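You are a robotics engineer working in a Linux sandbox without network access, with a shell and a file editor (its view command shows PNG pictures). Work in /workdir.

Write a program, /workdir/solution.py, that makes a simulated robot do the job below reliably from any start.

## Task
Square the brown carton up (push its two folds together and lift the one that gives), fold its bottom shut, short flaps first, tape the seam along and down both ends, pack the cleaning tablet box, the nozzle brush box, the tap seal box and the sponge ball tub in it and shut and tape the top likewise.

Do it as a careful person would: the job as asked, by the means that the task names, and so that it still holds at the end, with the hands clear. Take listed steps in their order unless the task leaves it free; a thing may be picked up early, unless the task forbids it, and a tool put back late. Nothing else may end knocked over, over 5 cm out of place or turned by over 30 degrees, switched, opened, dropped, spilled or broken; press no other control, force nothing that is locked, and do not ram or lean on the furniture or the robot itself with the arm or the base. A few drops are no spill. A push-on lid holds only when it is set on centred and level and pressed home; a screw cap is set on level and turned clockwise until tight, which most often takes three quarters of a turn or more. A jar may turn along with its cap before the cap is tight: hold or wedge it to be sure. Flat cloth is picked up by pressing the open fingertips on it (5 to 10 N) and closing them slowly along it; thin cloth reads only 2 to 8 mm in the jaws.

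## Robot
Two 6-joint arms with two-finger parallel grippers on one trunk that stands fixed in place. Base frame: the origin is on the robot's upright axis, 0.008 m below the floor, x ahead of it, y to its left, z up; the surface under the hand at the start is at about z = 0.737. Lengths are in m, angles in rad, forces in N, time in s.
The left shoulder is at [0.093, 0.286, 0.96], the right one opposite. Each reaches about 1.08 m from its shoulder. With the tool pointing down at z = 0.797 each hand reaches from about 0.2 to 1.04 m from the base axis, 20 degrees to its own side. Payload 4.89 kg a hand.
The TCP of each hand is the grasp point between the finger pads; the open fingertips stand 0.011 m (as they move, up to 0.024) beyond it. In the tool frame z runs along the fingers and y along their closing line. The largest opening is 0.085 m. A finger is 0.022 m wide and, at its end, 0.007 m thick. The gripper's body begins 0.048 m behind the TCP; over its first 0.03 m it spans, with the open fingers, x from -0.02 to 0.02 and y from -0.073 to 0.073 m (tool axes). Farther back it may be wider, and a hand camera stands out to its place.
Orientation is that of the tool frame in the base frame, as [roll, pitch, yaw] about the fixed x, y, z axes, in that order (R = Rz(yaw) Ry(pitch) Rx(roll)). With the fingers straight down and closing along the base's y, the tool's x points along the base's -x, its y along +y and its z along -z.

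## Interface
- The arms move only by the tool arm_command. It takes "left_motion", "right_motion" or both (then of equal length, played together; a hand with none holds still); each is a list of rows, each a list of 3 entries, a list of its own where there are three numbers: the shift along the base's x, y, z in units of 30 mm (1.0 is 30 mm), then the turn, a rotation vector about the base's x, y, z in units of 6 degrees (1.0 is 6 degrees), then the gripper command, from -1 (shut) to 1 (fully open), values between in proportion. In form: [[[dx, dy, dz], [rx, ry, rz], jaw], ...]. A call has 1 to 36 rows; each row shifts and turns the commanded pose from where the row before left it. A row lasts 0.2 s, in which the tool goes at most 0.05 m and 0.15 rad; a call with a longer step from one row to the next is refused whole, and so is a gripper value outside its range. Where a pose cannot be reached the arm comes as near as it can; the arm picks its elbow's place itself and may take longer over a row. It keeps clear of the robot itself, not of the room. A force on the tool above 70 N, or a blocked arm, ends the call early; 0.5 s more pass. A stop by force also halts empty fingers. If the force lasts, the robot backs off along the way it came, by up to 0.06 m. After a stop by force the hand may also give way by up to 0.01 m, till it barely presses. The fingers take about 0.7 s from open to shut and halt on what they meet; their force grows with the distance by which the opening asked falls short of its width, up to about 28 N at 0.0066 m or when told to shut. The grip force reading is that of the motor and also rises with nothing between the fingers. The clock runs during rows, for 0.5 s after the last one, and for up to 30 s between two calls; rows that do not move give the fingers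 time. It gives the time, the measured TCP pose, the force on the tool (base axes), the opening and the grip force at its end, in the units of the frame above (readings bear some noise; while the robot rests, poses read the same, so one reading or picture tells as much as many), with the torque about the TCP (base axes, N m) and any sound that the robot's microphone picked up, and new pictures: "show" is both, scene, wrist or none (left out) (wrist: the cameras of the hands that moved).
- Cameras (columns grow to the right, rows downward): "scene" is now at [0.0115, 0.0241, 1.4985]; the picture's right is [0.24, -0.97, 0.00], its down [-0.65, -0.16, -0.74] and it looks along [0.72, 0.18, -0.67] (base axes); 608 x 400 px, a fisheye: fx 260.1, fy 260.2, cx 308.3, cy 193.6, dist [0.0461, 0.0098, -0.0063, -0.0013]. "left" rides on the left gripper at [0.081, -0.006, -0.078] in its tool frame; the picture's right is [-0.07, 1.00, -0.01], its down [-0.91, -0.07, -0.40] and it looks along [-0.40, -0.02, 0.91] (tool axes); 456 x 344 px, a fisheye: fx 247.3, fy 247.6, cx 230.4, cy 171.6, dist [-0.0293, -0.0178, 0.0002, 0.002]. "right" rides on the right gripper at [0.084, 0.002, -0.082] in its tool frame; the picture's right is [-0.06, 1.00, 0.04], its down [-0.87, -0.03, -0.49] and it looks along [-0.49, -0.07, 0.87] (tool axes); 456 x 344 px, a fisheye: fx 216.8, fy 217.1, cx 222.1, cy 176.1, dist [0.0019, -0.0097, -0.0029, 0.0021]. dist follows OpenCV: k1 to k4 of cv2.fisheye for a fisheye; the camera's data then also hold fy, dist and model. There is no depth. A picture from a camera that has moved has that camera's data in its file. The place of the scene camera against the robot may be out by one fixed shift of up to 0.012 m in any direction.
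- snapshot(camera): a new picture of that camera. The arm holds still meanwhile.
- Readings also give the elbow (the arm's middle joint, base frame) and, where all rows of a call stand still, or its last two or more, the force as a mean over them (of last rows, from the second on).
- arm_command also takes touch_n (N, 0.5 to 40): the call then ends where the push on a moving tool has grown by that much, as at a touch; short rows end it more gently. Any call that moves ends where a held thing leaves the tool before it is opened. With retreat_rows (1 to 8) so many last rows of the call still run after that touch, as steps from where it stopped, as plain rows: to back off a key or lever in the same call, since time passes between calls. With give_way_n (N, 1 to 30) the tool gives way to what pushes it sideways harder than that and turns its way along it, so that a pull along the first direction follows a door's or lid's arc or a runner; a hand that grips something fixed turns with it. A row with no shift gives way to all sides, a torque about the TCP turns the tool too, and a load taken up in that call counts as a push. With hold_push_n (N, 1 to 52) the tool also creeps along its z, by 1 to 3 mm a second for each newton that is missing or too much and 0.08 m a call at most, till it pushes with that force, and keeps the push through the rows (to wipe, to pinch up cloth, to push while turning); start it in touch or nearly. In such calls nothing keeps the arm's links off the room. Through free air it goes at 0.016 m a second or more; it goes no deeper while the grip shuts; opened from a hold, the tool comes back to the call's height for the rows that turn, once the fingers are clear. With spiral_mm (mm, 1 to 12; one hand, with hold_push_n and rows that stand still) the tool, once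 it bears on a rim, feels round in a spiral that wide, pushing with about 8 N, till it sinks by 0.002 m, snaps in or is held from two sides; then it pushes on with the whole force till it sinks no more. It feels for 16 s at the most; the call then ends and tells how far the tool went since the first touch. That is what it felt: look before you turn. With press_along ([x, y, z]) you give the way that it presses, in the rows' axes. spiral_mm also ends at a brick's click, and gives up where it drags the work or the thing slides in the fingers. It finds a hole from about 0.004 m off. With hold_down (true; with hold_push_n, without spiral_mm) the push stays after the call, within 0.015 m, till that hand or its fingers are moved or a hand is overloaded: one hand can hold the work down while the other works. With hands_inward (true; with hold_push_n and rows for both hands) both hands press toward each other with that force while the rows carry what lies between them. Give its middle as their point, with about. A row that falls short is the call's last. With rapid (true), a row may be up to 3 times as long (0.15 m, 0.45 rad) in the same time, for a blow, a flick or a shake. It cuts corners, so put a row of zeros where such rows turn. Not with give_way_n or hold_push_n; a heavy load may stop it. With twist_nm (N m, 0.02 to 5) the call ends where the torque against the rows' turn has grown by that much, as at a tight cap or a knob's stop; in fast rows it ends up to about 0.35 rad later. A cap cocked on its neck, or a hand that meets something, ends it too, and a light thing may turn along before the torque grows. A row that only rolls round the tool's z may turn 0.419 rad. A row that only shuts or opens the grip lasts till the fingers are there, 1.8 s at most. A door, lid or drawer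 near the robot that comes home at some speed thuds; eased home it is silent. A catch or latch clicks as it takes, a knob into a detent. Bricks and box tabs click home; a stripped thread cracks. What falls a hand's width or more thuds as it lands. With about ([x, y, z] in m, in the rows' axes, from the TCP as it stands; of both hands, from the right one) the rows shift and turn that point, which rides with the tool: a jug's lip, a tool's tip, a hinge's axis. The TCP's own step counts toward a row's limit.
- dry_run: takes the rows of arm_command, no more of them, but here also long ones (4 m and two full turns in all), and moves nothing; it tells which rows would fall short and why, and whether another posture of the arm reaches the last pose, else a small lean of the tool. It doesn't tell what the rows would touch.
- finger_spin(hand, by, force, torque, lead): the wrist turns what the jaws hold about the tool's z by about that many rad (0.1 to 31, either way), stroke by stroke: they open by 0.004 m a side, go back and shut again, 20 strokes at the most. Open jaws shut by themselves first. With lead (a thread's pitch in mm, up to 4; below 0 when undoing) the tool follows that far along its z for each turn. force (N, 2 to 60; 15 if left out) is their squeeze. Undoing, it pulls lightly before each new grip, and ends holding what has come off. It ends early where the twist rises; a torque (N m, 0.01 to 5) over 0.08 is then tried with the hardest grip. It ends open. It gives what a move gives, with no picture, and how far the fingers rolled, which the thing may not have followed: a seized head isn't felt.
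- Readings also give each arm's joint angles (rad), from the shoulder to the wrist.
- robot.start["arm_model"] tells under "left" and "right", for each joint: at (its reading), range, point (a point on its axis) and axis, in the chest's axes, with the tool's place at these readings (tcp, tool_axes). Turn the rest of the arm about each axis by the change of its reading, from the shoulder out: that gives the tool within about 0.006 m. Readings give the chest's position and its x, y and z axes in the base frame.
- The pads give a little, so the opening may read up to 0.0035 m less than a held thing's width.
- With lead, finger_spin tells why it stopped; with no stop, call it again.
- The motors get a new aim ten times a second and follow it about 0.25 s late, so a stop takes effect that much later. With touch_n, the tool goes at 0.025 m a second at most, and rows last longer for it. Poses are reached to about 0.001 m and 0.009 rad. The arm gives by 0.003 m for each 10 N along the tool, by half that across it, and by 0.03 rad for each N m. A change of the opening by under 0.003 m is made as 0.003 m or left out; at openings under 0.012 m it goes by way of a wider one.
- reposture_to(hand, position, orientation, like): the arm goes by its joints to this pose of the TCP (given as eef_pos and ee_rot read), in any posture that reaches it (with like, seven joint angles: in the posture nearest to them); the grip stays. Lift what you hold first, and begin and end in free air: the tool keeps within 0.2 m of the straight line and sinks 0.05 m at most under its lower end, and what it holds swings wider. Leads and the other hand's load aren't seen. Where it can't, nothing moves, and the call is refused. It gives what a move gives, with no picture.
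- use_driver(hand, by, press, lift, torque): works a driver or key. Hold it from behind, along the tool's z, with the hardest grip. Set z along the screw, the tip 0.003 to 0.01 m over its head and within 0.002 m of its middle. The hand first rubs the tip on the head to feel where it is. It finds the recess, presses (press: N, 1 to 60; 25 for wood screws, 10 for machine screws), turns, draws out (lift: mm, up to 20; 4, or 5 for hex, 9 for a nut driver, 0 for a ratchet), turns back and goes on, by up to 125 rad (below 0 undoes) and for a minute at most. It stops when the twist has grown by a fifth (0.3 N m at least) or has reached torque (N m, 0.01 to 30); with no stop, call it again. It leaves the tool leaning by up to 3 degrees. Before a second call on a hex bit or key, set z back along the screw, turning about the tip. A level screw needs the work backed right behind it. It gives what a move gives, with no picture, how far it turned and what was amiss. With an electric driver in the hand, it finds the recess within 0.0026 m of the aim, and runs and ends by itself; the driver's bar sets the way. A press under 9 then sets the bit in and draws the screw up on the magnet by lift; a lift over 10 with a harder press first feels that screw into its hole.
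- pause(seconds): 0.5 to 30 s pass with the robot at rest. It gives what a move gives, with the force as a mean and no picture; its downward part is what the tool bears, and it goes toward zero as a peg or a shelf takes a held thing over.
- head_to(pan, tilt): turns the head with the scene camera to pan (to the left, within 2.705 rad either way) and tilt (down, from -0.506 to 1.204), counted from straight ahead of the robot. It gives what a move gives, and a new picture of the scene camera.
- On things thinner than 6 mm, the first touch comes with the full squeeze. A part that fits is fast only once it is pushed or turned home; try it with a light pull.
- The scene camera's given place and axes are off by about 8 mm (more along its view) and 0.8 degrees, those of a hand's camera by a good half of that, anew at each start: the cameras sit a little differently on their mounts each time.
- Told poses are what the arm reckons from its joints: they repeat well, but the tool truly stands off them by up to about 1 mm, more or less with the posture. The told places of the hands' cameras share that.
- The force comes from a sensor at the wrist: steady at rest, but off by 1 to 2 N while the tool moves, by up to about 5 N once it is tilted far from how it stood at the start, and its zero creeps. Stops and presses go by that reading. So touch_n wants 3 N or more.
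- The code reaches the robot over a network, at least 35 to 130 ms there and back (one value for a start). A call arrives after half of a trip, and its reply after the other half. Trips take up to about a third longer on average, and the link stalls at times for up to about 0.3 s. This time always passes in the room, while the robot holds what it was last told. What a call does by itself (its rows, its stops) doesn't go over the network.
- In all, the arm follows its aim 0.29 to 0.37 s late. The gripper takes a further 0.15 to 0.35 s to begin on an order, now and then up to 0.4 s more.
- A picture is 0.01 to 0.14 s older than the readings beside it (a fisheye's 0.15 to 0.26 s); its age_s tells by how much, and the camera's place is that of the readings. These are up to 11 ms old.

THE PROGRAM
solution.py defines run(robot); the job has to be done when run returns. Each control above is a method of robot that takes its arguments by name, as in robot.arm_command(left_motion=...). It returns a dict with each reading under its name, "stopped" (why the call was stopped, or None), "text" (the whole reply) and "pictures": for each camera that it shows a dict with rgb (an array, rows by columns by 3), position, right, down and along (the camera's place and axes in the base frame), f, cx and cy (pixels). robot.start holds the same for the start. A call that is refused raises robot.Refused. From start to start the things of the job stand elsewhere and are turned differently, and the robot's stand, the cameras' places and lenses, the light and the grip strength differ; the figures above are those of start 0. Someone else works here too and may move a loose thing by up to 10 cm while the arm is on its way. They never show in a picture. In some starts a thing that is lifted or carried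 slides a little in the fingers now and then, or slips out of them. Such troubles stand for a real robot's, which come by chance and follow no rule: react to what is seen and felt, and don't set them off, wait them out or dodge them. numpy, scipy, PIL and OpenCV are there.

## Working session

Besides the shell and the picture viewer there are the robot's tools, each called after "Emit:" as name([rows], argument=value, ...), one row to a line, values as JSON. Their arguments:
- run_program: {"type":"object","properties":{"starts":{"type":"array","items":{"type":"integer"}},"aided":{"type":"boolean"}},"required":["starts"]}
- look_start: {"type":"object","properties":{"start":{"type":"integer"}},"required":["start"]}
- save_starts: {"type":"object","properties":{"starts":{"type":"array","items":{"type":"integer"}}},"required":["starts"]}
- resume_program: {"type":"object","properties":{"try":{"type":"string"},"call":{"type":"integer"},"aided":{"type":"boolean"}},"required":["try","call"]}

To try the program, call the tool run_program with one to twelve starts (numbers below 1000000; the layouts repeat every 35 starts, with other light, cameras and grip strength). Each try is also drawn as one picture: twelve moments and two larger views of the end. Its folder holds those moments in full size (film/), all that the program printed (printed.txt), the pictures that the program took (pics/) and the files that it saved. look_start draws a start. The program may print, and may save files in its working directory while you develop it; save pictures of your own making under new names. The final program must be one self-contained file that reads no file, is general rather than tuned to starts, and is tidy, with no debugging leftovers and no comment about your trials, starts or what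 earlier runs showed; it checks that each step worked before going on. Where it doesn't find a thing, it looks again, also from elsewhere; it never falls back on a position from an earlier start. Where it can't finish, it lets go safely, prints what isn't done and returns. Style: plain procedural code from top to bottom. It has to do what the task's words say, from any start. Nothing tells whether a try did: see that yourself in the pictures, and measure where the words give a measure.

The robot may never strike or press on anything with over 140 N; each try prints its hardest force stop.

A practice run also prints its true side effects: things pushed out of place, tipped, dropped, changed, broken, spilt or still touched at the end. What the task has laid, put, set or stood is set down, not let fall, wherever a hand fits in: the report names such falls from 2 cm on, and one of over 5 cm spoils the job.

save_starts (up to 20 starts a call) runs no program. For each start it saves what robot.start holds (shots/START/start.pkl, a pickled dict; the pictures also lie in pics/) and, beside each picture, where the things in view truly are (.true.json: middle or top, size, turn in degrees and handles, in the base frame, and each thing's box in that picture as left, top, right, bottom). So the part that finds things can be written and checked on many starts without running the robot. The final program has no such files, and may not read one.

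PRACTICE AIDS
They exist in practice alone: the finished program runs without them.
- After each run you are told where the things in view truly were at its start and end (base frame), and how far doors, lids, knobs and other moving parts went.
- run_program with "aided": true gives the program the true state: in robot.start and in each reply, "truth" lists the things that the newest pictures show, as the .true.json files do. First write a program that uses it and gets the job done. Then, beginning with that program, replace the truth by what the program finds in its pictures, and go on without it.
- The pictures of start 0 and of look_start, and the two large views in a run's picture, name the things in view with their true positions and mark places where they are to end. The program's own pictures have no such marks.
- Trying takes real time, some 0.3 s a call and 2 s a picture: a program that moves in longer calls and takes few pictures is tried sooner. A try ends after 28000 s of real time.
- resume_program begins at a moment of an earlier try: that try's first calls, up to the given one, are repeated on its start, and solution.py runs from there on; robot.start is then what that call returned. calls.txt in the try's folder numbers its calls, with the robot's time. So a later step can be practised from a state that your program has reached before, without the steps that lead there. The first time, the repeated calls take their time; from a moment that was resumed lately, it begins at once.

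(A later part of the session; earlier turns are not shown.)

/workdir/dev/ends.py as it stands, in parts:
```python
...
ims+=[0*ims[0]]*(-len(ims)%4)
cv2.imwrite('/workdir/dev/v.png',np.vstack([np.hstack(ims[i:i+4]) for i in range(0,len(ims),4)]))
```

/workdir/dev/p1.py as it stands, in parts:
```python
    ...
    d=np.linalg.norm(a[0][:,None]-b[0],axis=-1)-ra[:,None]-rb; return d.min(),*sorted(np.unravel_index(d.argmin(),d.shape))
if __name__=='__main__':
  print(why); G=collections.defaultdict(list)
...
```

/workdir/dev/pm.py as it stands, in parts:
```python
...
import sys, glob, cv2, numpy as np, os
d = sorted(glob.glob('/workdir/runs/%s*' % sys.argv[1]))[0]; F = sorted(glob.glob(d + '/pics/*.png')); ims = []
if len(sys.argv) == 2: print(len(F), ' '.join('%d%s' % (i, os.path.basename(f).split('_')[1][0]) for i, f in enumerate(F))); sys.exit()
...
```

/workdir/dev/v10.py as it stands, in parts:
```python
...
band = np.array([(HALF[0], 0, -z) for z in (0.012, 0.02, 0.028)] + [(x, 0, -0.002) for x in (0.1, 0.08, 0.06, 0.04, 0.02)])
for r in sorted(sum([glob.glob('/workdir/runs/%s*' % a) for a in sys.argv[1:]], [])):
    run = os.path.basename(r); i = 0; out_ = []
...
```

```bash
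cd /workdir && cat src/c_track.py; grep -n "see_off_table" -B12 -A10 src/g_tape.py | head -90
```

```text
# ---------------------------------------------------------------- seeing the things

BORNE_OUT = 0.5
# Red over green and green over blue, as logarithms and against the table top.
COLOURS = {"grey": (0.02, 0.01), "olive": (-0.02, 0.27), "brown": (0.16, 0.22), "orange": (0.42, 0.45),
           "yellow": (0.1, 0.58), "red": (0.6, 0.03), "blue": (-0.25, -0.4), "green": (-0.45, 0.27)}
PAINTS = {"carton": ("brown", "orange"), "gun": ("orange", "red"),
          SEALS: ("red",), TABLETS: ("blue",), TUB: ("yellow",), BRUSHES: ("green",)}
CELL = 0.005
TABLE_GRID = np.stack(np.meshgrid(np.arange(-0.12, 0.7, CELL), np.arange(-0.05, TABLE_WIDTH, CELL), [0.0]), -1)[:, :, 0]


def room_model(table):
    return blocks(table, [(0, 0, -0.002), PARTITION_LOW], [(TABLE_DEPTH, TABLE_WIDTH, 0), PARTITION_HIGH])


def scenery_for(name):
    """The blocks of the room and of all things but this one."""
    poses = {thing: place_of(thing) for thing in now["things"]}
    if now["held"]:
        poses[now["held"]["name"]] = measured(now["held"]["hand"]) @ now["load"][now["held"]["hand"]][0]
    models = [pose @ model_of(thing, now["shapes"][thing]) for thing, pose in poses.items() if thing != name]
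    return np.concatenate([room_model(now["table"]), *models])


def slid(pose, values):
    """A pose shifted over the table, along and across its x axis, by two values and turned on the spot by a third."""
    level = frame(pose[:3, 3], Z, pose[:3, 0])
    return level @ shift(*values[:2], 0) @ turn(Z, values[2]) @ inverse(level) @ pose


def nudge(values):
    return stepped(np.eye(4), values[:3], values[3:6])


def varied(name, pose, shape, values):
    """Pose, shape and model of a thing on the table, slid by three values and changed in shape by the others."""
    pose = slid(pose, values)
    shape = shape * (1 + 0.12 * np.tanh(values[[3, 3, -1]] / 0.12)) if name in GOODS else shape + values[3:]
    model = model_of(name, shape)
    bottom = pose[2, 3] - GUN_HEIGHT if name == "gun" else corners(pose @ model)[..., 2].min()
    pose[2, 3] += now["table"][2, 3] - bottom
    return pose, shape, pose @ model


def track(name, pictures, guesses, needed=BORNE_OUT):
    """Fits a thing from each guess at its pose and shape. Notes the best fit if it is borne out, and tells if so."""
    def fit_from(pose, shape):
        of_shape = [0.04] * (1 + (name == TUB)) if name in GOODS else 0 * shape
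        spreads = np.r_[0.012, 0.012, 0 if name == TUB else 6, of_shape]
        if name == "carton":
            spreads[3] = 5 * (shape[0] > 10)
            spreads[3 + flaps(np.sign(pose[2, 1]), False)[0]:][:4] = 5 * (abs(pose[2, 1]) > 0.5)
        values, support = fit(pictures, lambda v, picture: into_camera(picture) @ varied(name, pose, shape, v)[2],
                              spreads, scenery)
        values[3:] *= support[3:] > 0.6 * BORNE_OUT
        same_shape = np.allclose(shape, now["shapes"][name], rtol=0.15)
        bonus = 0.005 * (pose * expected)[:3, :3].sum() + same_shape * (0.07 if name in GOODS else 0.02)
        return support[spreads > 0].mean() + bonus, support[:2].min(), *varied(name, pose, shape, values)[:2]

    scenery = scenery_for(name)
    expected = place_of(name) if name in now["things"] else np.eye(4)
    _, support, pose, shape = max((fit_from(*guess) for guess in guesses), key=lambda found: found[0])
    now["support"] = support
    seen = support > needed * (0.7 if lies_near(pose, expected, 0.006, 2) else 1)
    if seen:
        now["shapes"][name] = shape
        note(name, pose)
    return seen


def colour_map(name, pictures, heights):
    """For each cell of the table, how much of the space above it the pictures show in a thing's colours."""
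    shown, seen = 0.0, 1.0
    for picture in pictures:
        top, *layers = [apply(into_camera(picture) @ now["table"], TABLE_GRID + height * Z) for height in (0, *heights)]
        tones = sample(picture, picture["tones"], top)[0][in_sight(picture, top) & (TABLE_GRID >= 0).all(-1)]
        if len(tones) < 1000:
            continue
        hues = -np.diff(picture["tones"] - np.median(tones[tones.sum(1) >= np.median(tones.sum(1))], 0))
        nearest = np.argmin([np.linalg.norm(hues - hue, axis=-1) for hue in COLOURS.values()], 0)
        painted = np.isin(list(COLOURS), PAINTS[name])[nearest].astype(np.float32)
        for pixels, inside in zip(*project(picture, corners(into_camera(picture) @ scenery_for(name)[2:]))):
            if inside.any():
                cv2.fillConvexPoly(painted, cv2.convexHull(np.rint(pixels).astype(np.int32)), 0)
        for layer in layers:
            visible = in_sight(picture, layer)
            shown, seen = shown + visible * (sample(picture, painted, layer)[0] - 0.2), seen + visible
    return shown / seen


def locate(name, pictures, rest, shape):
    """Guesses for a thing that rests in this way: where its footprint best covers its colours, for a few headings."""
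    points = corners(rest @ model_of(name, shape))
    evidence = colour_map(name, pictures, np.ptp(points[..., 2]) * vec(0.2, 0.5, 0.8))
    reach, found = round(np.linalg.norm(points, axis=-1).max() / CELL) + 5, []
    ahead = table_place(name)[2] if name in now["things"] else 0
    for yaw in ahead + (vec(0) if name == TUB else np.arange(-90, 90 if name in GOODS else 270, 6)):
        footprint = np.zeros((2 * reach + 1,) * 2)
        for block in apply(turn(Z, yaw), points)[..., :2]:
            cv2.fillConvexPoly(footprint, cv2.convexHull(np.rint(block / CELL + reach).astype(np.int32)), 1)
        rim = cv2.dilate(footprint, np.ones((9, 9))) - footprint
        cover = cv2.filter2D(evidence, -1, footprint / footprint.sum() - 0.5 * rim / rim.sum(),
                             borderType=cv2.BORDER_REPLICATE)
        found.append((cover.max(), *TABLE_GRID.reshape(-1, 3)[cover.argmax(), :2], yaw))
    guesses, least = [], max(found)[0] / 2
    while found and len(guesses) < 4:
        _, x, y, yaw = max(found)
        guesses.append((on_table(x, y, yaw) @ rest, shape))
        found = [place for place in found if abs(wrap(place[3] - yaw)) > 15 and place[0] > least]
    return guesses


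def guess_anew(name, pictures):
    """Guesses at a thing's pose and shape that do not go by where it was."""
    shape = vec(*SIZES[name]) / 2 if name in GOODS else now["shapes"][name]
    rests = turn(X, [0, 90, -90] if name == "carton" and shape[0] > 10 else [0])
    guesses = [guess for rest in rests for guess in locate(name, pictures, rest, shape)]
    if name in (SEALS, TABLETS, BRUSHES):
        guesses += [(guesses[0][0] @ turn(Z, 90), shape)] + locate(name, pictures, rests[0], shape[[0, 2, 1]])[:2]
    return guesses


def find(name, pictures, needed=BORNE_OUT):
    """Looks for a thing all over the table. Returns whether it was found."""
    return track(name, pictures, guess_anew(name, pictures), needed)


# ---------------------------------------------------------------- the room and the cameras' mounts

def likely_poses(pictures, model, origin, xs, ys, yaws):
    """The few poses, out of a grid of them, at which a model's edges best follow edges in the pictures."""
    places = np.stack(np.meshgrid(xs, ys, [0.0]), -1).reshape(-1, 3)
    scores = np.zeros((len(yaws), len(places)))
    for picture in pictures:
        smooth, view = cv2.GaussianBlur(picture["tones"], (0, 0), 2.5), into_camera(picture) @ origin
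        for row, yaw in enumerate(yaws):
            seen = view @ shift(places.mean(0)) @ turn(Z, yaw) @ model
            owner, spots, across, _ = outline(seen, seen[:0], 0.02)
            points = (seen[owner] @ spots)[:, :3, 0] + ((places - places.mean(0)) @ view[:3, :3].T)[:, None]
            pixel = np.linalg.norm(points, axis=-1, keepdims=True) / picture["f"]
            here, inside = sample(picture, smooth, points)
            steep, flat = (np.linalg.norm(sample(picture, smooth, points + pixel * way)[0] - here, axis=-1)
                           for way in (across, np.cross(unit(points), across)))
            scores[row] += (inside * np.maximum(steep - 2 * flat, 0) / (steep + 0.015)).sum(1)
    return [origin @ shift(places[scores[row].argmax()]) @ turn(Z, yaws[row]) for row in np.argsort(-scores.max(1))[:5]]


def fit_table(pictures, guesses):
    """Fits the table and the partition beside it, and notes the best fit. Returns how well the pictures bear it out."""
    def fit_from(guess):
        values, support = fit(pictures, lambda v, picture: into_camera(picture) @ room_model(slid(guess, v)),
                              vec(0.015, 0.015, 1.5), np.zeros((0, 4, 4)))
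        return support.mean(), slid(guess, values)

    support, now["table"] = max(map(fit_from, guesses), key=lambda found: found[0])
    return support


def find_table():
    """Turns the head toward the table, till two pictures agree on where it stands."""
    before = np.eye(4)
    for aside in (0.1, -0.15, 0.3, -0.3, 0.6, -0.6, 0):
        pictures = take_pictures("scene")
        guesses = likely_poses(pictures, room_model(np.eye(4)), shift(0, 0, TABLE_HEIGHT),
                               np.arange(0.05, 0.55, 0.02), np.arange(-0.55, 0.15, 0.02), np.arange(-80, 20, 2.5))
        found = fit_table(pictures, guesses) > 0.8 * BORNE_OUT and lies_near(now["table"], before, 0.03, 3)
        before = now["table"]
        sight = apply(now["table"], vec(0.2, TABLE_WIDTH / 2, 0)) - pictures[0]["position"]
        now["robot"].head_to(pan=math.atan2(sight[1], sight[0]) + aside * (not found),
                             tilt=min(math.asin(-unit(sight)[2]), 1.1))
        if found:
            return
    raise RuntimeError("the table is nowhere to be seen")


def find_leaflet(pictures):
    """The leaflet is as light as the table, so a faint outline has to do."""
    poses = likely_poses(pictures, model_of("leaflet", None), now["table"],
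                         np.arange(0.35, 0.68, 0.01), np.arange(0.2, 0.65, 0.01), np.arange(-33, 34, 3))
    track("leaflet", pictures, [(pose, vec()) for pose in poses], BORNE_OUT / 3)
129-    take("gun", hand, gun_grip(), 0.05, HANDLE, GUN_BALLS)
130-    put(rest)
131-    see("gun")
132-
133-
134-def fetch_gun(lid):
135-    """The left hand takes the gun to the seam's first end. Returns its grip, as seen there."""
136-    rest, grip = place_of("gun"), gun_grip()
137-    first = strip(lid)[0][0]
138-    make_way("right", [rest @ grip @ STAND_OFF, first @ grip])
139-    take("gun", "left", grip, 0.05, HANDLE, GUN_BALLS)
140-    carry(first)
141:    gun = see_off_table("gun", measured("left") @ inverse(grip), "left")
142-    if gun is None or not lies_near(gun, first, 0.025, 14):
143-        raise RuntimeError("the gun does not sit right in the hand")
144-    now["load"]["left"] = inverse(measured("left")) @ gun, GUN_BALLS
145-    return inverse(gun) @ measured("left")
146-
147-
148-def bear_on(face, grip, give, free):
149-    """Presses the roller on a face of the carton (a frame with z out of it). Returns the grip as felt by that."""
150-    press("left", -face[:3, 2], 7, give, free, 0.02)
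151-    gun = measured("left") @ inverse(grip)
```

```bash
cd /workdir && export OMP_NUM_THREADS=1 && cat > dev/held.py <<'E'
# held.py RUNGLOB -> list of (held picture, after picture) during packing; montage by colour
import sys, glob, cv2, numpy as np, os
def pairs(d):
    F = sorted(glob.glob(d + '/pics/*.png')); num = [int(os.path.basename(f).split('_')[0]) for f in F]; cam = [os.path.basename(f).split('_')[1][:-4] for f in F]
    out = []
    for i in range(20, len(F)):
        if cam[i] != 'scene' and num[i] - num[i - 1] > 3 and num[i] - num[i - 1] < 12:
            j = i - 1
            while j > i - 3 and cam[j] != cam[i]: j -= 1
            if cam[j] == cam[i]: out.append((F[j], F[i]))
    return out
def kind(f):
    im = cv2.imread(f).astype(float)[130:280, 170:290] + 12; b, g, r = np.log(im).transpose(2, 0, 1)
    s = {'red': ((r - g > .9) & (g - b < .3)).mean(), 'blue': (b - r > .15).mean(), 'green': ((g - r > .2) & (g - b > .2)).mean(), 'yellow': ((g - b > .9) & (r - g < .5)).mean()}
    k = max(s, key=s.get); return k if s[k] > .05 else None
if __name__ == '__main__':
    ims = []
    for d in sorted(glob.glob('/workdir/runs/%s*' % sys.argv[1])):
        for a, b in pairs(d):
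            if kind(a) == sys.argv[2]:
                im = cv2.imread(a)[:, 110:350].copy(); cv2.putText(im, d[-3:] + os.path.basename(a)[:5], (4, 338), 0, .6, (255, 255, 0), 2); ims.append(im)
    c = 7; ims += [0 * ims[0]] * (-len(ims) % c)
    cv2.imwrite('/workdir/dev/v.png', np.vstack([np.hstack(ims[i:i + c]) for i in range(0, len(ims), c)]))
E
python3 dev/held.py 109 red; cp dev/v.png dev/v2.png; python3 dev/held.py 109 green
```

```text
(no output)
```

View /workdir/dev/v2.png

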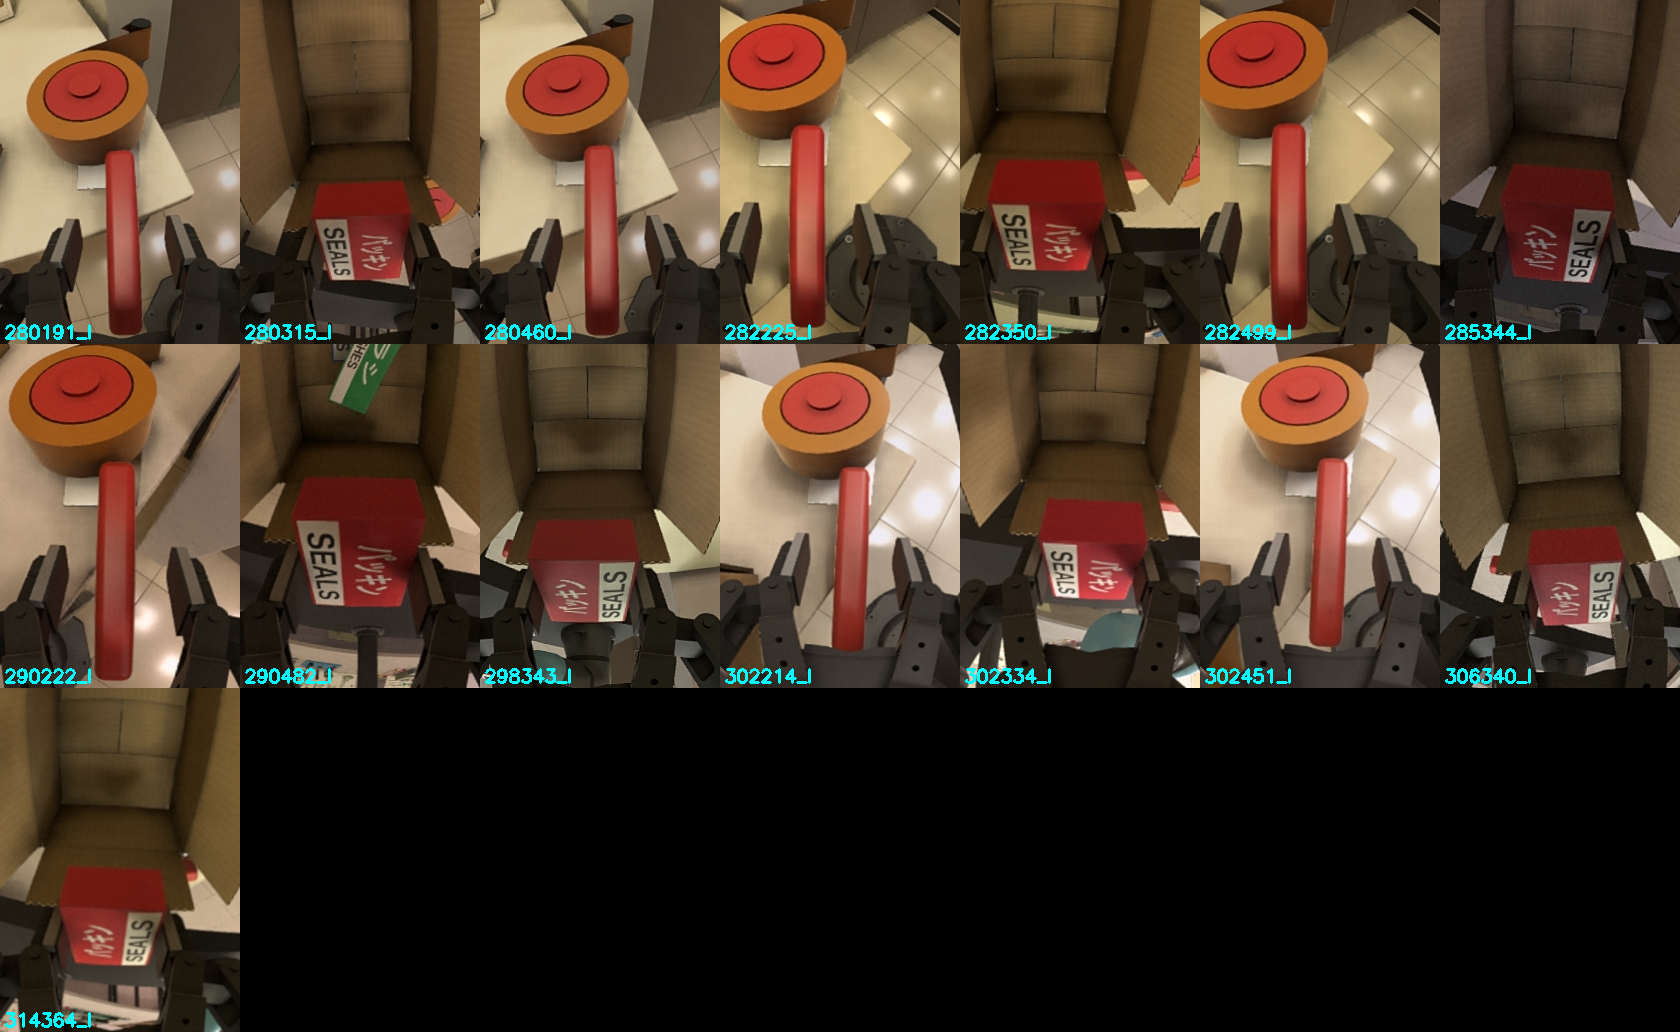

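View /workdir/dev/v.png

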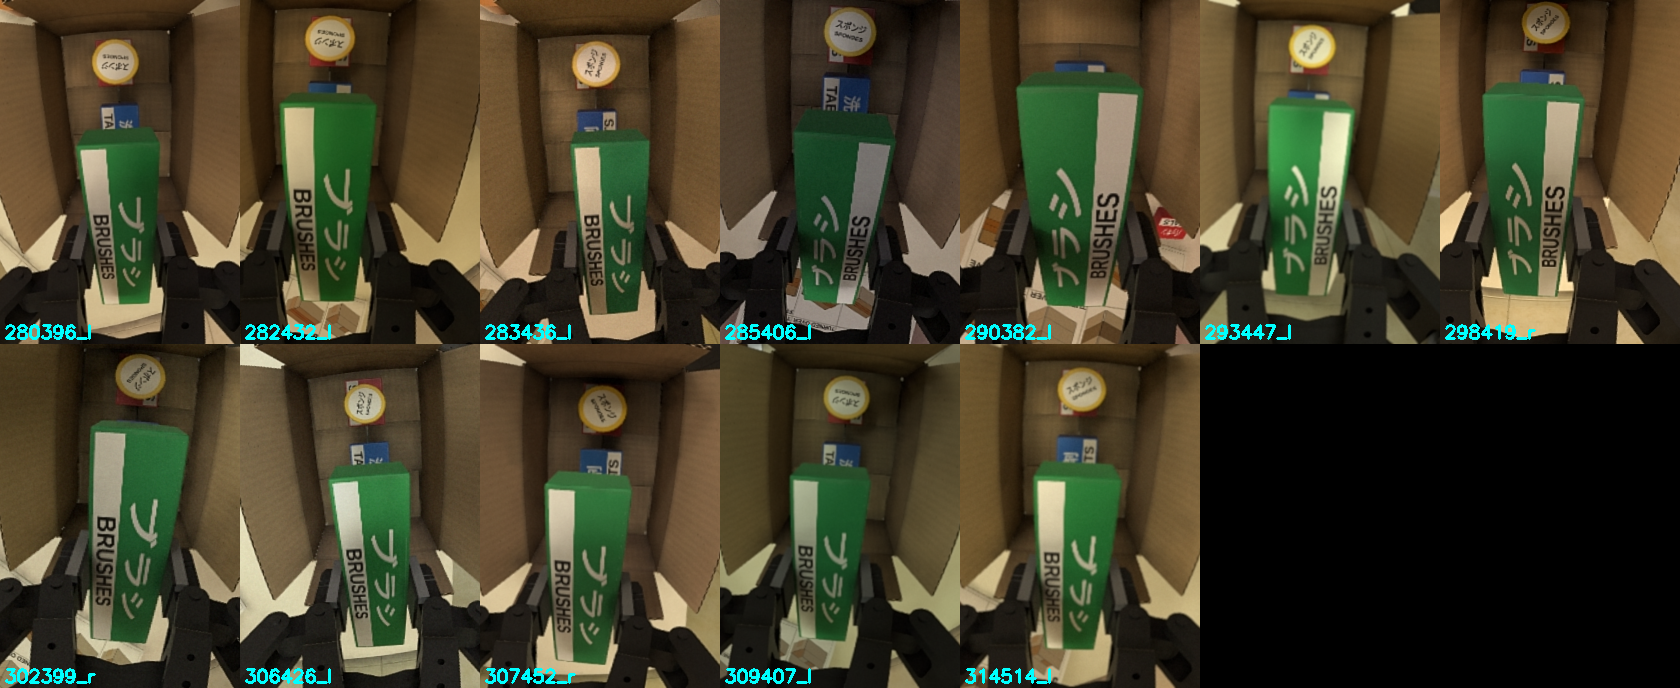

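```bash
cd /workdir && cat src/b_things.py | head -120; grep -n "BALLS\|def body_balls\|def hand_balls\|def fingertip" src/*.py
```

```text
# ---------------------------------------------------------------- the things
# Table frame: the origin is the near right corner of its top, x runs to the back and y to the left.
# Carton frame: the origin is its middle, x runs to the fold that gives, y to the top flaps and z to the back wall.
# Lid frame: the origin is the middle of the standing carton's upper end, x runs along its length and z up.
# Gun frame: the origin is its middle, x runs to the nose and z along the roll's axle.
# A thing's model is an array of blocks, and a block is the 4x4 map of the cube from -1 to 1.

TABLE_DEPTH, TABLE_WIDTH, TABLE_HEIGHT = 0.80, 0.85, 0.731
PARTITION_LOW, PARTITION_HIGH = vec(0.285, -0.132, -0.7), vec(1.2, -0.012, 0.63)

LENGTH, WIDTH, HEIGHT, FLAP, BOARD = 0.22, 0.15, 0.101, 0.0757, 0.0035
HALF = vec(LENGTH / 2 + BOARD, HEIGHT / 2 + FLAP, WIDTH / 2 + BOARD)
SHUT = HEIGHT / 2 + BOARD
BOTTOM, TOP = -1, 1

ROLLER, GUN_HEIGHT = vec(0.1415, -0.0505, 0), 0.029
GUN_BALLS = np.array([(0.036 + 0.028 * cos(a), 0.009 + 0.028 * sin(a), 0, 0.033) for a in range(0, 360, 60)]
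                     + [(x, -0.017, 0, 0.018) for x in (-0.14, -0.11, -0.08)]
                     + [(0.135, -0.045, 0, 0.028), (0.1, -0.03, 0, 0.028)])
BOXES = {"gun": np.array([[(-0.018, -0.045, -0.029), (0.09, 0.063, 0.029)],
                          [(0.05, -0.063, -0.029), (0.154, -0.01, 0.029)],
                          [(-0.153, -0.029, -0.029), (0, -0.005, 0.018)]]),
         "leaflet": np.array([[(0.05 * k, -0.22, 0), (0.2, 0.22, 0.09 * (k + 1))] for k in range(3)])}

SEALS, TABLETS, TUB, BRUSHES = GOODS = "tap seal box", "cleaning tablet box", "sponge ball tub", "nozzle brush box"
SIZES = {SEALS: (0.064, 0.048, 0.026), TABLETS: (0.096, 0.052, 0.032),
         TUB: (0.049, 0.049, 0.036), BRUSHES: (0.124, 0.036, 0.026)}


def flaps(end, long):
    """Where two opposite flaps are among the folds: the angle between the walls, then how far each flap is shut."""
    return 1 + 4 * (end == TOP) + 2 * long + np.arange(2)


def carton_boards(angles):
    """The four walls and the eight flaps as boxes: their frames, their low corners and their high corners."""
    slant = WIDTH / 2 * vec(cos(angles[0]), 0, sin(angles[0]))
    walls = (shift(np.array([-LENGTH / 2 * X, LENGTH / 2 * X, -slant, slant]))
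             @ turn(Y, vec(-angles[0], 180 - angles[0], 180, 0)) @ shift(0, 0, BOARD / 2))
    half = np.repeat([(WIDTH, HEIGHT - 2 * BOARD, BOARD), (LENGTH, HEIGHT, BOARD)], 2, 0) / 2
    hinges = [walls @ turn(Z, 90 - 90 * end) @ shift(half * Y) @ turn(X, -angles[flaps(end, False)[0]:][:4])
              for end in (BOTTOM, TOP)]
    wide = half * (X + Z) - BOARD * X
    lows, highs = np.concatenate([-half, -wide, -wide]), np.concatenate([half, wide + FLAP * Y, wide + FLAP * Y])
    return np.concatenate([walls, *hinges]), lows, highs


def blocks(frames, lows, highs):
    lows, highs = np.atleast_2d(lows, highs)
    return frames @ shift((lows + highs) / 2) * np.insert((highs - lows) / 2, 3, 1, 1)[:, None]


def drum(x, y, radius, bottom, top):
    half = radius * vec(0.997, 0.1313, 0)
    return blocks(shift(x, y, 0) @ turn(Z, np.arange(0, 180, 15)), bottom * Z - half, top * Z + half)


def corners(model):
    return apply(model, 2 * np.array(list(np.ndindex(2, 2, 2))) - 1)


def model_of(name, shape):
    """The blocks of a thing in its own frame. Its shape is the carton's folds, or half the size of one of the goods."""
    if name == "carton":
        return blocks(*carton_boards(shape))
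    if name == "leaflet":
        return blocks(turn(Y, 29.5), (0, -0.21, 0), (0.002, 0.21, 0.307))
    if name == "gun":
        return np.concatenate([drum(0.036, 0.01, 0.053, -0.023, 0.025), drum(0.036, 0.01, 0.038, 0, 0.026),
                               blocks(np.eye(4), (-0.152, -0.027, -0.014), (-0.0225, -0.007, 0.015))])
    if name == TUB:
        radius, _, top = shape
        return np.concatenate([drum(0, 0, radius, top - 0.008, top), drum(0, 0, 0.79 * radius, 0, top + 0.0008),
                               drum(0, 0, radius - 0.004, -top, top - 0.004)])
    return blocks(np.eye(4), -shape, shape)


def note(name, pose):
    """Notes where a thing is, and the boxes that it fills."""
    points = corners(model_of(name, now["shapes"][name]))
    now["things"][name] = pose, BOXES.get(name, [(points.min((0, 1)), points.max((0, 1)))])


def folds(which):
    return now["shapes"]["carton"][which]


def with_folds(which, angle):
    angles = now["shapes"]["carton"].copy()
    angles[which] = angle
    return angles


def note_folds(which, angle):
    now["shapes"]["carton"] = with_folds(which, angle)
    note("carton", place_of("carton"))


def place_of(name):
    return now["things"][name][0]


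def on_table(x, y, yaw, height=0.0):
    return now["table"] @ shift(x, y, height) @ turn(Z, yaw)


def table_place(name):
    """Where a thing is in the table frame: x, y, yaw and height."""
    pose = inverse(now["table"]) @ place_of(name)
    return pose[0, 3], pose[1, 3], heading(pose[:3, 0]), pose[2, 3]


def lid_frame():
    pose = place_of("carton")
    return frame(pose[:3, 3] + SHUT * Z, Z, pose[:3, 0] * np.sign(pose[:3, 0] @ now["stand"][:3, 0]))


def shut_box(lid, top=0.0):
src/b_things.py:19:GUN_BALLS = np.array([(0.036 + 0.028 * cos(a), 0.009 + 0.028 * sin(a), 0, 0.033) for a in range(0, 360, 60)]
src/c_plan.py:6:BALLS_TO_FOREARM, BALLS_TO_WRIST, ARM_BALLS, HAND_BALLS = 20, 27, 36, 17
src/c_plan.py:11:def hand_balls(gap):
src/c_plan.py:21:def fingertip(gap):
src/c_plan.py:26:def body_balls(hand, poses, joints, gap, load=None):
src/c_plan.py:87:    inner, outer = slice(BALLS_TO_FOREARM), slice(ARM_BALLS - 1, None)
src/c_plan.py:115:        of_arm = np.arange(len(radii)) < ARM_BALLS
src/c_plan.py:116:        blunt = (radii > 0.012) & (np.arange(len(radii)) < ARM_BALLS + HAND_BALLS)
src/c_plan.py:118:        links = slice(BALLS_TO_WRIST)
src/c_plan.py:202:    spare = np.where(np.arange(room.shape[1]) < ARM_BALLS, room[:, :ARM_BALLS].min(1)[:, None], room.min(1)[:, None])
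src/d_carry.py:130:def fingertips_at(point, lean_x, lean_y, spin, gap=0.0):
src/g_tape.py:49:                           {"left": (inverse(grip), GUN_BALLS[:-2])}, [shut_box(lid)])
src/g_tape.py:68:        middles = apply(gun, GUN_BALLS[:, :3])
src/g_tape.py:70:        room = [(box_distance(middles, *box) - GUN_BALLS[:, 3]).min(-1) + slack
src/g_tape.py:89:    room = room_along(sliding("gun", *place, 2 ** settings["lag"]), GUN_BALLS)
src/g_tape.py:116:        return np.hstack([rate_gun_route((x, y, yaw), **settings), room_along(sliding("gun", x, y, yaw), GUN_BALLS),
src/g_tape.py:129:    take("gun", hand, gun_grip(), 0.05, HANDLE, GUN_BALLS)
src/g_tape.py:139:    take("gun", "left", grip, 0.05, HANDLE, GUN_BALLS)
src/g_tape.py:144:    now["load"]["left"] = inverse(measured("left")) @ gun, GUN_BALLS
```

```bash
cd /workdir && cat src/c_plan.py
```

```text
# ---------------------------------------------------------------- keeping clear

# How many balls there are, counted from the shoulder, and how many the hand adds.
BALLS_TO_FOREARM, BALLS_TO_WRIST, ARM_BALLS, HAND_BALLS = 20, 27, 36, 17
ROOM_WANTED, ROOM_NEEDED = 0.04, 0.01
EITHER = (-1, 1, 1)


def hand_balls(gap):
    """Balls that cover the gripper, its camera and the block opposite, in the tool frame: x, y, z and radius."""
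    tip, half = fingertip(gap), gap / 2
    side = [(half + 0.002, tip - 0.009, 0.009), (half + 0.004, tip - 0.026, 0.011), (half + 0.014, tip - 0.05, 0.018),
            (0.05 + 0.1 * gap, -0.065 - 0.2 * gap, 0.016), (0.034 + 0.3 * gap, -0.048 - 0.15 * gap, 0.016)]
    return np.array([(0, sign * y, z, r) for y, z, r in side for sign in (1, -1)]
                    + [(0, 0, -0.088, 0.04), (0.082, 0, -0.094, 0.023), (0.055, 0, -0.106, 0.013)]
                    + [(-0.041, y, z, 0.017) for y in (-0.008, 0.008) for z in (-0.09, -0.106)])


def fingertip(gap):
    """How far the fingertips stand beyond the TCP at this opening."""
    return math.sqrt(0.05715 ** 2 - (gap / 2 - 0.0054) ** 2) - 0.0327


def body_balls(hand, poses, joints, gap, load=None):
    """The balls of arm, hand and load; a load is its pose in the tool frame and its own balls."""
    parts = [(poses, hand_balls(gap))] + ([(poses @ load[0], load[1])] if load else [])
    middles, radii = zip(arm_balls(hand, joints), *[(apply(pose, balls[:, :3]), balls[:, 3]) for pose, balls in parts])
    return np.concatenate(middles, 1), np.concatenate(radii)


def furniture():
    """The table, the partition, the wall, the robot's trunk, neck and head, and the counter beyond the partition.

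    Each is a box: frame, low corner, high corner. The near ones are larger while the cameras are in doubt."""
    table, doubt = now["table"], now["doubt"]
    return [(table, vec(0, 0, -0.05), vec(TABLE_DEPTH, TABLE_WIDTH, 0)),
            (table, PARTITION_LOW - doubt, PARTITION_HIGH + doubt),
            (table, vec(-2, TABLE_WIDTH + 0.02 - doubt, -1), vec(2, 2, 2)),
            (np.eye(4), vec(-0.1, -0.55, 0.7), vec(0.165, 0.55, 0.795)),
            (np.eye(4), vec(-0.2, -0.08, 0.7), vec(-0.045, 0.08, 1.58)),
            (np.eye(4), vec(-0.15, -0.09, 1.465), vec(0.04, 0.09, 1.6)),
            (table, vec(0.37, -2, -0.7), vec(1.2, -0.13, 0.28))]


@contextmanager
def leaving_out(*names):
    """For a while these things, which the hands are to touch, are obstacles to the arms alone."""
    before = now["left out"]
    now["left out"] = before + names
    try:
        yield
    finally:
        now["left out"] = before


def other(hand):
    return HANDS[hand == "left"]


def hand_on(side):
    return HANDS[int(side > 0)]


def standing_balls(hand):
    middles, radii = body_balls(hand, measured(hand)[None], joints_of(hand)[None], now["gap"][hand], now["load"][hand])
    return middles[0], radii


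def loose_things(left_out=False):
    return [(pose, *box) for name, (pose, boxes) in now["things"].items()
            if (name in now["left out"]) == left_out for box in boxes]


def ball_distance(first, second):
    """For each posture, the distance of each ball of one set to the nearest of another."""
    (a, a_radii), (b, b_radii) = first, second
    squares = (a ** 2).sum(-1)[..., None] + (b ** 2).sum(-1)[..., None, :] - 2 * a @ np.swapaxes(b, -1, -2)
    return (np.sqrt(np.abs(squares)) - b_radii).min(-1) - a_radii


def room_around(hand, balls, boxes):
    """For each posture, the distance of each ball to the boxes and to its own arm."""
    middles, radii = balls
    foot = np.broadcast_to((ARM_FOOT - np.outer([0, 0.1], Z)) * mirror_of(hand), (len(middles), 2, 3))
    inner, outer = slice(BALLS_TO_FOREARM), slice(ARM_BALLS - 1, None)
    arm = np.concatenate([foot, middles[:, inner]], 1), np.r_[0.082, 0.082, np.maximum(radii[inner], 0.055)]
    room = np.min([box_distance(middles, *box) for box in boxes], 0) - radii
    room[:, outer] = np.minimum(room[:, outer], ball_distance((middles[:, outer], radii[outer]), arm))
    return room


def clearance(hand, joints, boxes, neighbour):
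    balls = body_balls(hand, tool_poses(hand, joints), joints, now["gap"][hand], now["load"][hand])
    return np.minimum(room_around(hand, balls, boxes), ball_distance(balls, neighbour))


def rate(routes, gaps, loads=None, work=()):
    """The room to spare (m) at each moment of many candidate motions; routes hold the poses by candidate and moment.

    A hand may come closer to the things on the table than its arm, and its fingertips may touch table and work."""
    spare, balls = {}, {}
    shape = np.broadcast_shapes(*[route.shape[:-2] for route in routes.values()])

    def listed(pose, *rest):
        return np.broadcast_to(pose, shape + (4, 4)).reshape(-1, 4, 4), *rest

    work = [listed(*box) for box in work]
    loads = {hand: listed(*load) for hand, load in (loads or {}).items()}
    for hand, route in routes.items():
        poses, = listed(route)
        joints, reach = solve_joints(hand, poses)
        middles, radii = balls[hand] = body_balls(hand, poses, joints, gaps[hand], loads.get(hand))
        of_arm = np.arange(len(radii)) < ARM_BALLS
        blunt = (radii > 0.012) & (np.arange(len(radii)) < ARM_BALLS + HAND_BALLS)
        to_things = np.min([box_distance(middles, *box) for box in loose_things()], 0) - radii
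        links = slice(BALLS_TO_WRIST)
        for box in loose_things(left_out=True):
            to_things[:, links] = np.minimum(to_things[:, links], box_distance(middles[:, links], *box) - radii[links])
        to_work = np.min([box_distance(middles, *box) for box in [furniture()[0], *work]], 0) - radii
        spare[hand, "room"] = room_around(hand, balls[hand], furniture()[1:]).min(1)
        spare[hand, "shoulder"] = ball_distance(balls[hand], (ARM_FOOT[None] * mirror_of(other(hand)), 0.17)).min(1)
        spare[hand, "things"] = ROOM_NEEDED + np.where(of_arm, to_things - 0.005, 2.5 * to_things).min(1)
        spare[hand, "work"] = ROOM_NEEDED + np.where(of_arm, 1.5 * to_work, 3 * to_work + 0.009)[:, blunt].min(1)
        spare[hand, "reach"] = ROOM_NEEDED + 1.5 * reach
        spare[hand, "joints"] = ROOM_NEEDED + 0.25 * np.minimum(joints - JOINT_LOW, JOINT_HIGH - joints).min(1)
        leaps = np.abs(np.diff(joints.reshape(shape + (6,)), axis=1, prepend=joints[::shape[1], None])).max(-1)
        spare[hand, "leaps"] = 0.2 * (2 - leaps.ravel())
    if len(balls) == 2:
        spare["both", "arms"] = ball_distance(*balls.values()).min(1)
    now["spare"] = now.get("spare", [])[-5:] + [spare]
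    return np.min(list(spare.values()), 0).reshape(shape)


def rate_either(side, route, gap):
    """Rates a motion of one hand, the left or the right one by the sign of side."""
    return np.where(side < 0, *[rate({hand: route}, {hand: gap}) for hand in HANDS])


def search(rating, **ranges):
    """The settings that leave most room, and that room. Each is (least, best liked, most), or EITHER for a sign.

    The rating takes each setting as a column of candidates."""
    low, liked, high = np.array(list(ranges.values()), float).T
    signs = np.array([span is EITHER for span in ranges.values()])

    def judge(tries):
        tries = np.where(signs, np.where(tries < 0, -1, 1), np.clip(tries, low, high))
        spare = np.vstack([rating(**dict(zip(ranges, batch.T[..., None])))
                           for batch in np.array_split(tries, 1 + len(tries) // 100)])
        short = np.maximum(ROOM_WANTED - spare, 0)
        dislike = (((tries - liked) / (high - low)) ** 2).sum(1)
        return tries, short.max(1) + short.mean(1) + 0.003 * dislike, spare.min(1)

    def evolve(count):
        tries, costs, spare = judge(np.vstack([liked, chance.uniform(low, high, (count, len(low)))]))
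        for _ in range(5 + len(low)):
            best = costs.argsort()[:20]
            tries, costs, spare = tries[best], costs[best], spare[best]
            parent, a, b = chance.integers(0, [[10], [20], [20]], (3, 80))
            mixed = tries[parent] + 0.55 * (tries[a] - tries[b]) + chance.normal(0, 0.03, (80, len(low))) * (high - low)
            new = judge(np.where(chance.random(mixed.shape) < 0.06, chance.uniform(low, high, mixed.shape), mixed))
            tries, costs, spare = (np.concatenate(pair) for pair in zip((tries, costs, spare), new))
        return costs.min(), dict(zip(ranges, tries[costs.argmin()])), spare[costs.argmin()]

    found = evolve(70 * len(low))
    for effort in (150, 300) * (1 + len(low) // 7):
        if found[2] < 0.025:
            found = min(found, evolve(effort * len(low)), key=lambda result: result[0])
    return found[1:]


def choose(what, rating, **ranges):
    chosen, spare = search(rating, **ranges)
    if spare < ROOM_NEEDED:
        raise RuntimeError(f"there is no room to {what}")
    return chosen


def joint_line(a, b):
    count = math.ceil(np.abs((b - a) * vec(1, 1, 0.7, 0.45, 0.45, 0.3)).max() / 0.035)
    return np.linspace(a, b, count + 2)


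def load_sweep(hand, joints):
    """How far toward the table's two open edges and how high an array of joint angles takes the hand's load."""
    if not now["load"][hand]:
        return np.zeros(3)
    pose, balls = now["load"][hand]
    middles = apply(inverse(now["table"]) @ tool_poses(hand, joints) @ pose, balls[:, :3].mean(0))
    return np.maximum((middles * (Z - X - Y)).max(0), -0.07)


def find_way(hand, start, goal, margin, leeway, attempts):
    """A chain of postures from start to goal (two random trees, then short cuts), or None.

    It keeps the margin all round, and it keeps a load low and over the table, with some leeway."""
    boxes, neighbour = furniture() + loose_things(), standing_balls(other(hand))
    ends = np.array([start, goal])
    room = clearance(hand, ends, boxes, neighbour) - 0.003
    spare = np.where(np.arange(room.shape[1]) < ARM_BALLS, room[:, :ARM_BALLS].min(1)[:, None], room.min(1)[:, None])
    if spare[1, 0] < 0:
        return None

    def free(a, b):
        line = joint_line(a, b)
        needed = (spare + 0.06 * np.abs(line[:, None] - ends).max(-1, keepdims=True)).min(1)
        slopes = np.cumsum(line[:, 1:4] * vec(1, 1, -1), 1) + vec(0, 0, np.pi / 2)
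        return ((np.sin(slopes) @ vec(UPPER_ARM, FOREARM, WRIST_AHEAD) > 0.07).all()
                and (load_sweep(hand, line) < load_sweep(hand, ends) + leeway * vec(1, 1, 2) + 0.1 * Z).all()
                and (clearance(hand, line, boxes, neighbour) > np.minimum(needed, margin)).all())

    if free(start, goal):
        return [start, goal]
    low, high = JOINT_LOW + 0.1, JOINT_HIGH - 0.1
    low[0], high[0], low[2] = -1.7, 1.7, 0.4
    trees = [[[start]], [[goal]]]
    for attempt in range(attempts):
        spread = 0.6 + attempt % 1200 / 600
        target = chance.uniform(np.maximum(ends.min(0) - spread, low), np.minimum(ends.max(0) + spread, high))
        grown, waiting = trees[attempt % 2], trees[1 - attempt % 2]
        branch = min(grown, key=lambda chain: np.linalg.norm(chain[-1] - target))
        leg = target - branch[-1]
        target = branch[-1] + leg * min(1, chance.uniform(0.3, 1) / np.linalg.norm(leg))
        if not free(branch[-1], target):
            continue
        grown.append(branch + [target])
        partner = min(waiting, key=lambda chain: np.linalg.norm(chain[-1] - target))
        if free(target, partner[-1]):
            chain = (grown[-1] + partner[::-1])[::1 - 2 * (attempt % 2)]
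            for _ in range(25):
                if len(chain) < 6:
                    chain = [posture for a, b in zip(chain, chain[1:]) for posture in (a, (a + b) / 2)] + [goal]
                first, last = sorted(chance.choice(len(chain), 2, replace=False))
                if free(chain[first], chain[last]):
                    chain = chain[:first + 1] + chain[last:]
            return chain
    return None


def travel(hand, pose, speed=0.24, spin=0.7):
    """Takes the hand to a pose through free air, round everything that is known."""
    start = joints_of(hand)
    goal, reach = solve_joints(hand, pose[None])
    if reach[0] < 0 or (goal < JOINT_LOW).any() or (goal > JOINT_HIGH).any():
        raise RuntimeError(f"the {hand} hand cannot reach where it has to go")
    for limits in ((0.035, 0.015, 1200), (0.028, 0.04, 1200), (0.02, 0.08, 2400), (0.018, 1, 6000)):
        chain = find_way(hand, start, goal[0], *limits)
        if chain:
            postures = np.vstack([joint_line(a, b)[1:] for a, b in zip(chain, chain[1:])])
            play({hand: tool_poses(hand, postures)}, speed, spin)
            return
    raise RuntimeError(f"the {hand} hand has no free way to where it has to go")


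def make_way(hand, poses):
    """Takes a hand that is not needed away from the table's middle and from these poses of the other hand."""
    def pose(azimuth, radius, height):
        return (shift(ARM_FOOT * mirror_of(hand)) @ turn(Z, SIDE[hand] * azimuth) @ shift(radius, 0, height)
                @ frame((0, 0, 0), -Z, SIDE[hand] * Y))

    def rating(parked):
        bench = (now["table"], vec(-0.1, 0.2, 0), vec(0.4, 0.65, 0.5))
        balls = body_balls(hand, parked[:, 0], solve_joints(hand, parked[:, 0])[0], now["gap"][hand])
        apart = ball_distance(balls, (middles.reshape(-1, 3), np.tile(radii, len(poses)))).min(1, keepdims=True)
        return np.hstack([0.005 + 0.35 * apart, rate({hand: parked}, now["gap"], work=[bench])])

    poses = np.array(poses)
    middles, radii = body_balls(other(hand), poses, solve_joints(other(hand), poses)[0], OPEN)
    if rating(aim(hand)[None, None]).min() < 0.03:
        travel(hand, pose(**choose("make way", lambda **settings: rating(pose(**settings)),
                                   azimuth=(-70, -10, 75), radius=(0.3, 0.36, 0.5), height=(0.05, 0.2, 0.42))))


def travel_both(goals):
    """Takes both hands to their poses, first the one whose goal the other arm is farther from."""
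    def room(hand):
        joints, _ = solve_joints(hand, goals[hand][None])
        balls = body_balls(hand, goals[hand][None], joints, now["gap"][hand])
        return ball_distance(balls, standing_balls(other(hand))).min()

    first = max(HANDS, key=room)
    if room(first) < 0.025:
        make_way(other(first), [goals[first]])
    travel(first, goals[first])
    travel(other(first), goals[other(first)])
```

```bash
cd /workdir && cat runs/109_start290/pics/459_left.json; echo; cat runs/109_start290/pics/482_left.json; echo; cat dev/mk.sh dev/st.sh dev/hy.py; for r in 098 100 108; do echo $r $(ls -d runs/${r}_* | sed 's/.*start//' | tr '\n' ' '); done; ls runs/100_start*/ | head -40 | tr '\n' ' '
```

```text
{"position": [0.5026, 0.2301, 1.0334], "right": [0.3223, -0.9461, -0.0308], "down": [-0.6878, -0.2565, 0.6791], "along": [-0.6504, -0.1977, -0.7334], "f": 242.1, "cx": 224.2, "cy": 174.1, "fy": 242.4, "dist": [-0.0429, -0.0139, -0.0038, 0.0014], "model": "fisheye", "age_s": 0.229}
{"position": [0.5013, 0.2276, 1.0333], "right": [0.3179, -0.9476, -0.0324], "down": [-0.6913, -0.2551, 0.6761], "along": [-0.6489, -0.1925, -0.7361], "f": 242.1, "cx": 224.2, "cy": 174.1, "fy": 242.4, "dist": [-0.0429, -0.0139, -0.0038, 0.0014], "model": "fisheye", "age_s": 0.235}
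#!/bin/bash
# usage: mk.sh exp.py  -> solution.py from core + debug + experiment
cd /workdir; cat src/[a-z]_*.py dev/dbg.py "$@" > solution.py; python3 -m py_compile solution.py
#!/bin/bash
# usage: st.sh run name -> dev/state.py and the call number to resume from
cd /workdir; python3 - "$@" <<'P'
import sys, glob, base64, zlib, pickle
d = glob.glob('runs/%s*' % sys.argv[1])[0]; n, x = pickle.load(open(glob.glob(d + '/**/%s.pkl' % sys.argv[2], recursive=True)[0], 'rb'))
x.pop('pictures', 0); x.setdefault('step', int(sys.argv[3]) if len(sys.argv) > 3 else 0)
open('dev/state.py', 'w').write('STATE = %r\n' % base64.b64encode(zlib.compress(pickle.dumps((n, x)))).decode())
t = n['reading']['clock']
print(d, min((abs(float(l.split()[1]) - t), l) for l in open(d + '/calls.txt') if 'pause' in l)[1])
P

# vision-driven run that only logs against the truth
import traceback
LOOKS = [0]; STRICT = False; QUIET = .0125
def true_carton():
    K, th = true_K(); B = K @ shift(.075 * cos(th), 0, .0035 + .075 * sin(th)); f = now['shapes']['carton'].copy(); f[0] = th
    for i, k in enumerate('%s %s flap' % (w, e) for e in ('bottom', 'top') for w in ('left', 'right', 'front', 'back')):
        if k in TRUTH and TRUTH[k]['n'] == now['robot'].n: f[i + 1] = TRUTH[k]['now']
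    return B, f
def off(a, b):
    d, r = step_between(a, b); return '(%.0f %.0f %.0f|%.0f)' % (*(d * 1000), np.degrees(np.linalg.norm(r)))
_take = take_pictures
def take_pictures(*cameras):
    n0 = now['robot'].n; P = _take(*cameras); n = now['robot'].n
    for t in TRUTH.values():
        if t['n'] > n0: t['n'] = n
    LOOKS[0] += 1; f = sys._getframe(1)
    dump('look%03d.pkl' % LOOKS[0], what=f.f_locals.get('name', f.f_code.co_name), shapes=f.f_locals.get('shapes', ()), pose=f.f_locals.get('pose'), truth={k: t for k, t in TRUTH.items() if t['n'] == n}, by=' '.join(sys._getframe(i).f_code.co_name for i in (1, 2, 3)),
         pictures={p['camera']: dict({k: v for k, v in p.items() if k not in ('tones', 'balls')}, rgb=cv2.imencode('.png', p['rgb'])[1]) for p in P})
    return P
def versus(name, pose):
    try:
        if name == 'carton': P, f = true_carton(); e = np.abs(f - now['shapes'][name]).max()
        else:
            P = true_things({k: t for k, t in TRUTH.items() if t['n'] == now['robot'].n or name in GOODS or 'stand' not in now})[name][0]; e = 0
            if name == TUB or name == 'gun' and now['held']: P[:3, :3] = pose[:3, :3]
            if name in GOODS and P[:3, 0] @ pose[:3, 0] < 0: P = P @ turn(Z, 180)
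    except Exception: return ''
    return ('' if lies_near(P, pose, .004, 2.5) else ' ERR' + off(P, pose)) + (' fold%.0f' % e if e > 7 else '')
_track = track
def track(name, pictures, *a):
    old = now['things'].get(name); ok = _track(name, pictures, *a); msg = ''
    if ok and old and name != 'leaflet' and not lies_near(old[0], place_of(name), .012, 6): msg += ' moved' + off(old[0], place_of(name))
    if ok and len(pictures) > 1 and ('stand' in now or len(pictures) > 3): msg += versus(name, place_of(name))
    if msg or now['support'] < .5: print('  L%d %s %.2f%s' % (LOOKS[0], name[:3], now['support'], msg))
    return ok
_sot = see_off_table
def see_off_table(name, pose, hand):
    P = _sot(name, pose, hand); msg = '' if P is None else versus(name, P) + ('' if lies_near(P, pose, .005, 3) else ' slid' + off(pose, P))
    if msg or now['support'] < .5: print('  L%d off-table %s %.2f%s' % (LOOKS[0], name[:3], now['support'], msg))
    return P
_cal = calibrate
def calibrate(*a):
    try: _cal(*a)
    finally:
        s = sorted(map(tuple, now['support'])); now['support'] = 0
        if s[1][1] < .62 or s[1][0] - s[0][0] < .08: print('cal', *np.ravel(s), end=' ')
_see = see
def see(name, *shapes):
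    if np.size(now.get('support', 0)) > 2: print('  tape', *np.sort(now['support'])[[0, 1, 8]].round(2), 'rip', now['heard'].count('rip'), 'snap', now['heard'].count('snap')); now['heard'] = ''
    _see(name, *shapes)
_steps = steps
def steps():
    def wrapped(i, name, step):
        def f():
            now['reading'] = now['robot'].pause(seconds=.5)
            if i not in DONE: dump('s%d.pkl' % i, step=i); print('S%d@%d' % (i, now['robot'].n), end=' '); DONE.add(i)
            try: step()
            except Exception as e:
                print('[%d] L%d' % (now['robot'].n, LOOKS[0]), '/'.join(f.name for f in traceback.extract_tb(e.__traceback__)[1:]), end=' '); raise
            if i == 0: print('table %.4f' % now['table'][2, 3], end=' ')
        return name, f
    return [wrapped(i, *s) for i, s in enumerate(_steps())][FIRST[0]:globals().get('LAST', 99)]
DONE = set(); FIRST = [0]; _begin = begin
def begin(robot):
    _begin(Spy(robot))
    if 'STATE' in globals():
        import base64, zlib
        n, extra = pickle.loads(zlib.decompress(base64.b64decode(STATE))); n.pop('reading'); now.update({'doubt': 0, **n}); FIRST[0] = extra['step']
098 200 201 202 203 204 205
100 108 200 201 210 211 212 214 215 216 217 218 219
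108 244 245 286 289 296 304
runs/100_start108/: calls.txt film film.png look001.pkl look002.pkl look003.pkl look004.pkl look005.pkl look006.pkl look007.pkl look008.pkl look009.pkl look010.pkl look011.pkl look012.pkl look013.pkl look014.pkl look015.pkl look016.pkl look017.pkl look018.pkl look019.pkl look020.pkl look021.pkl look022.pkl look023.pkl look024.pkl look025.pkl look026.pkl look027.pkl look028.pkl look029.pkl look030.pkl look031.pkl look032.pkl look033.pkl look034.pkl look035.pkl look036.pkl 
```

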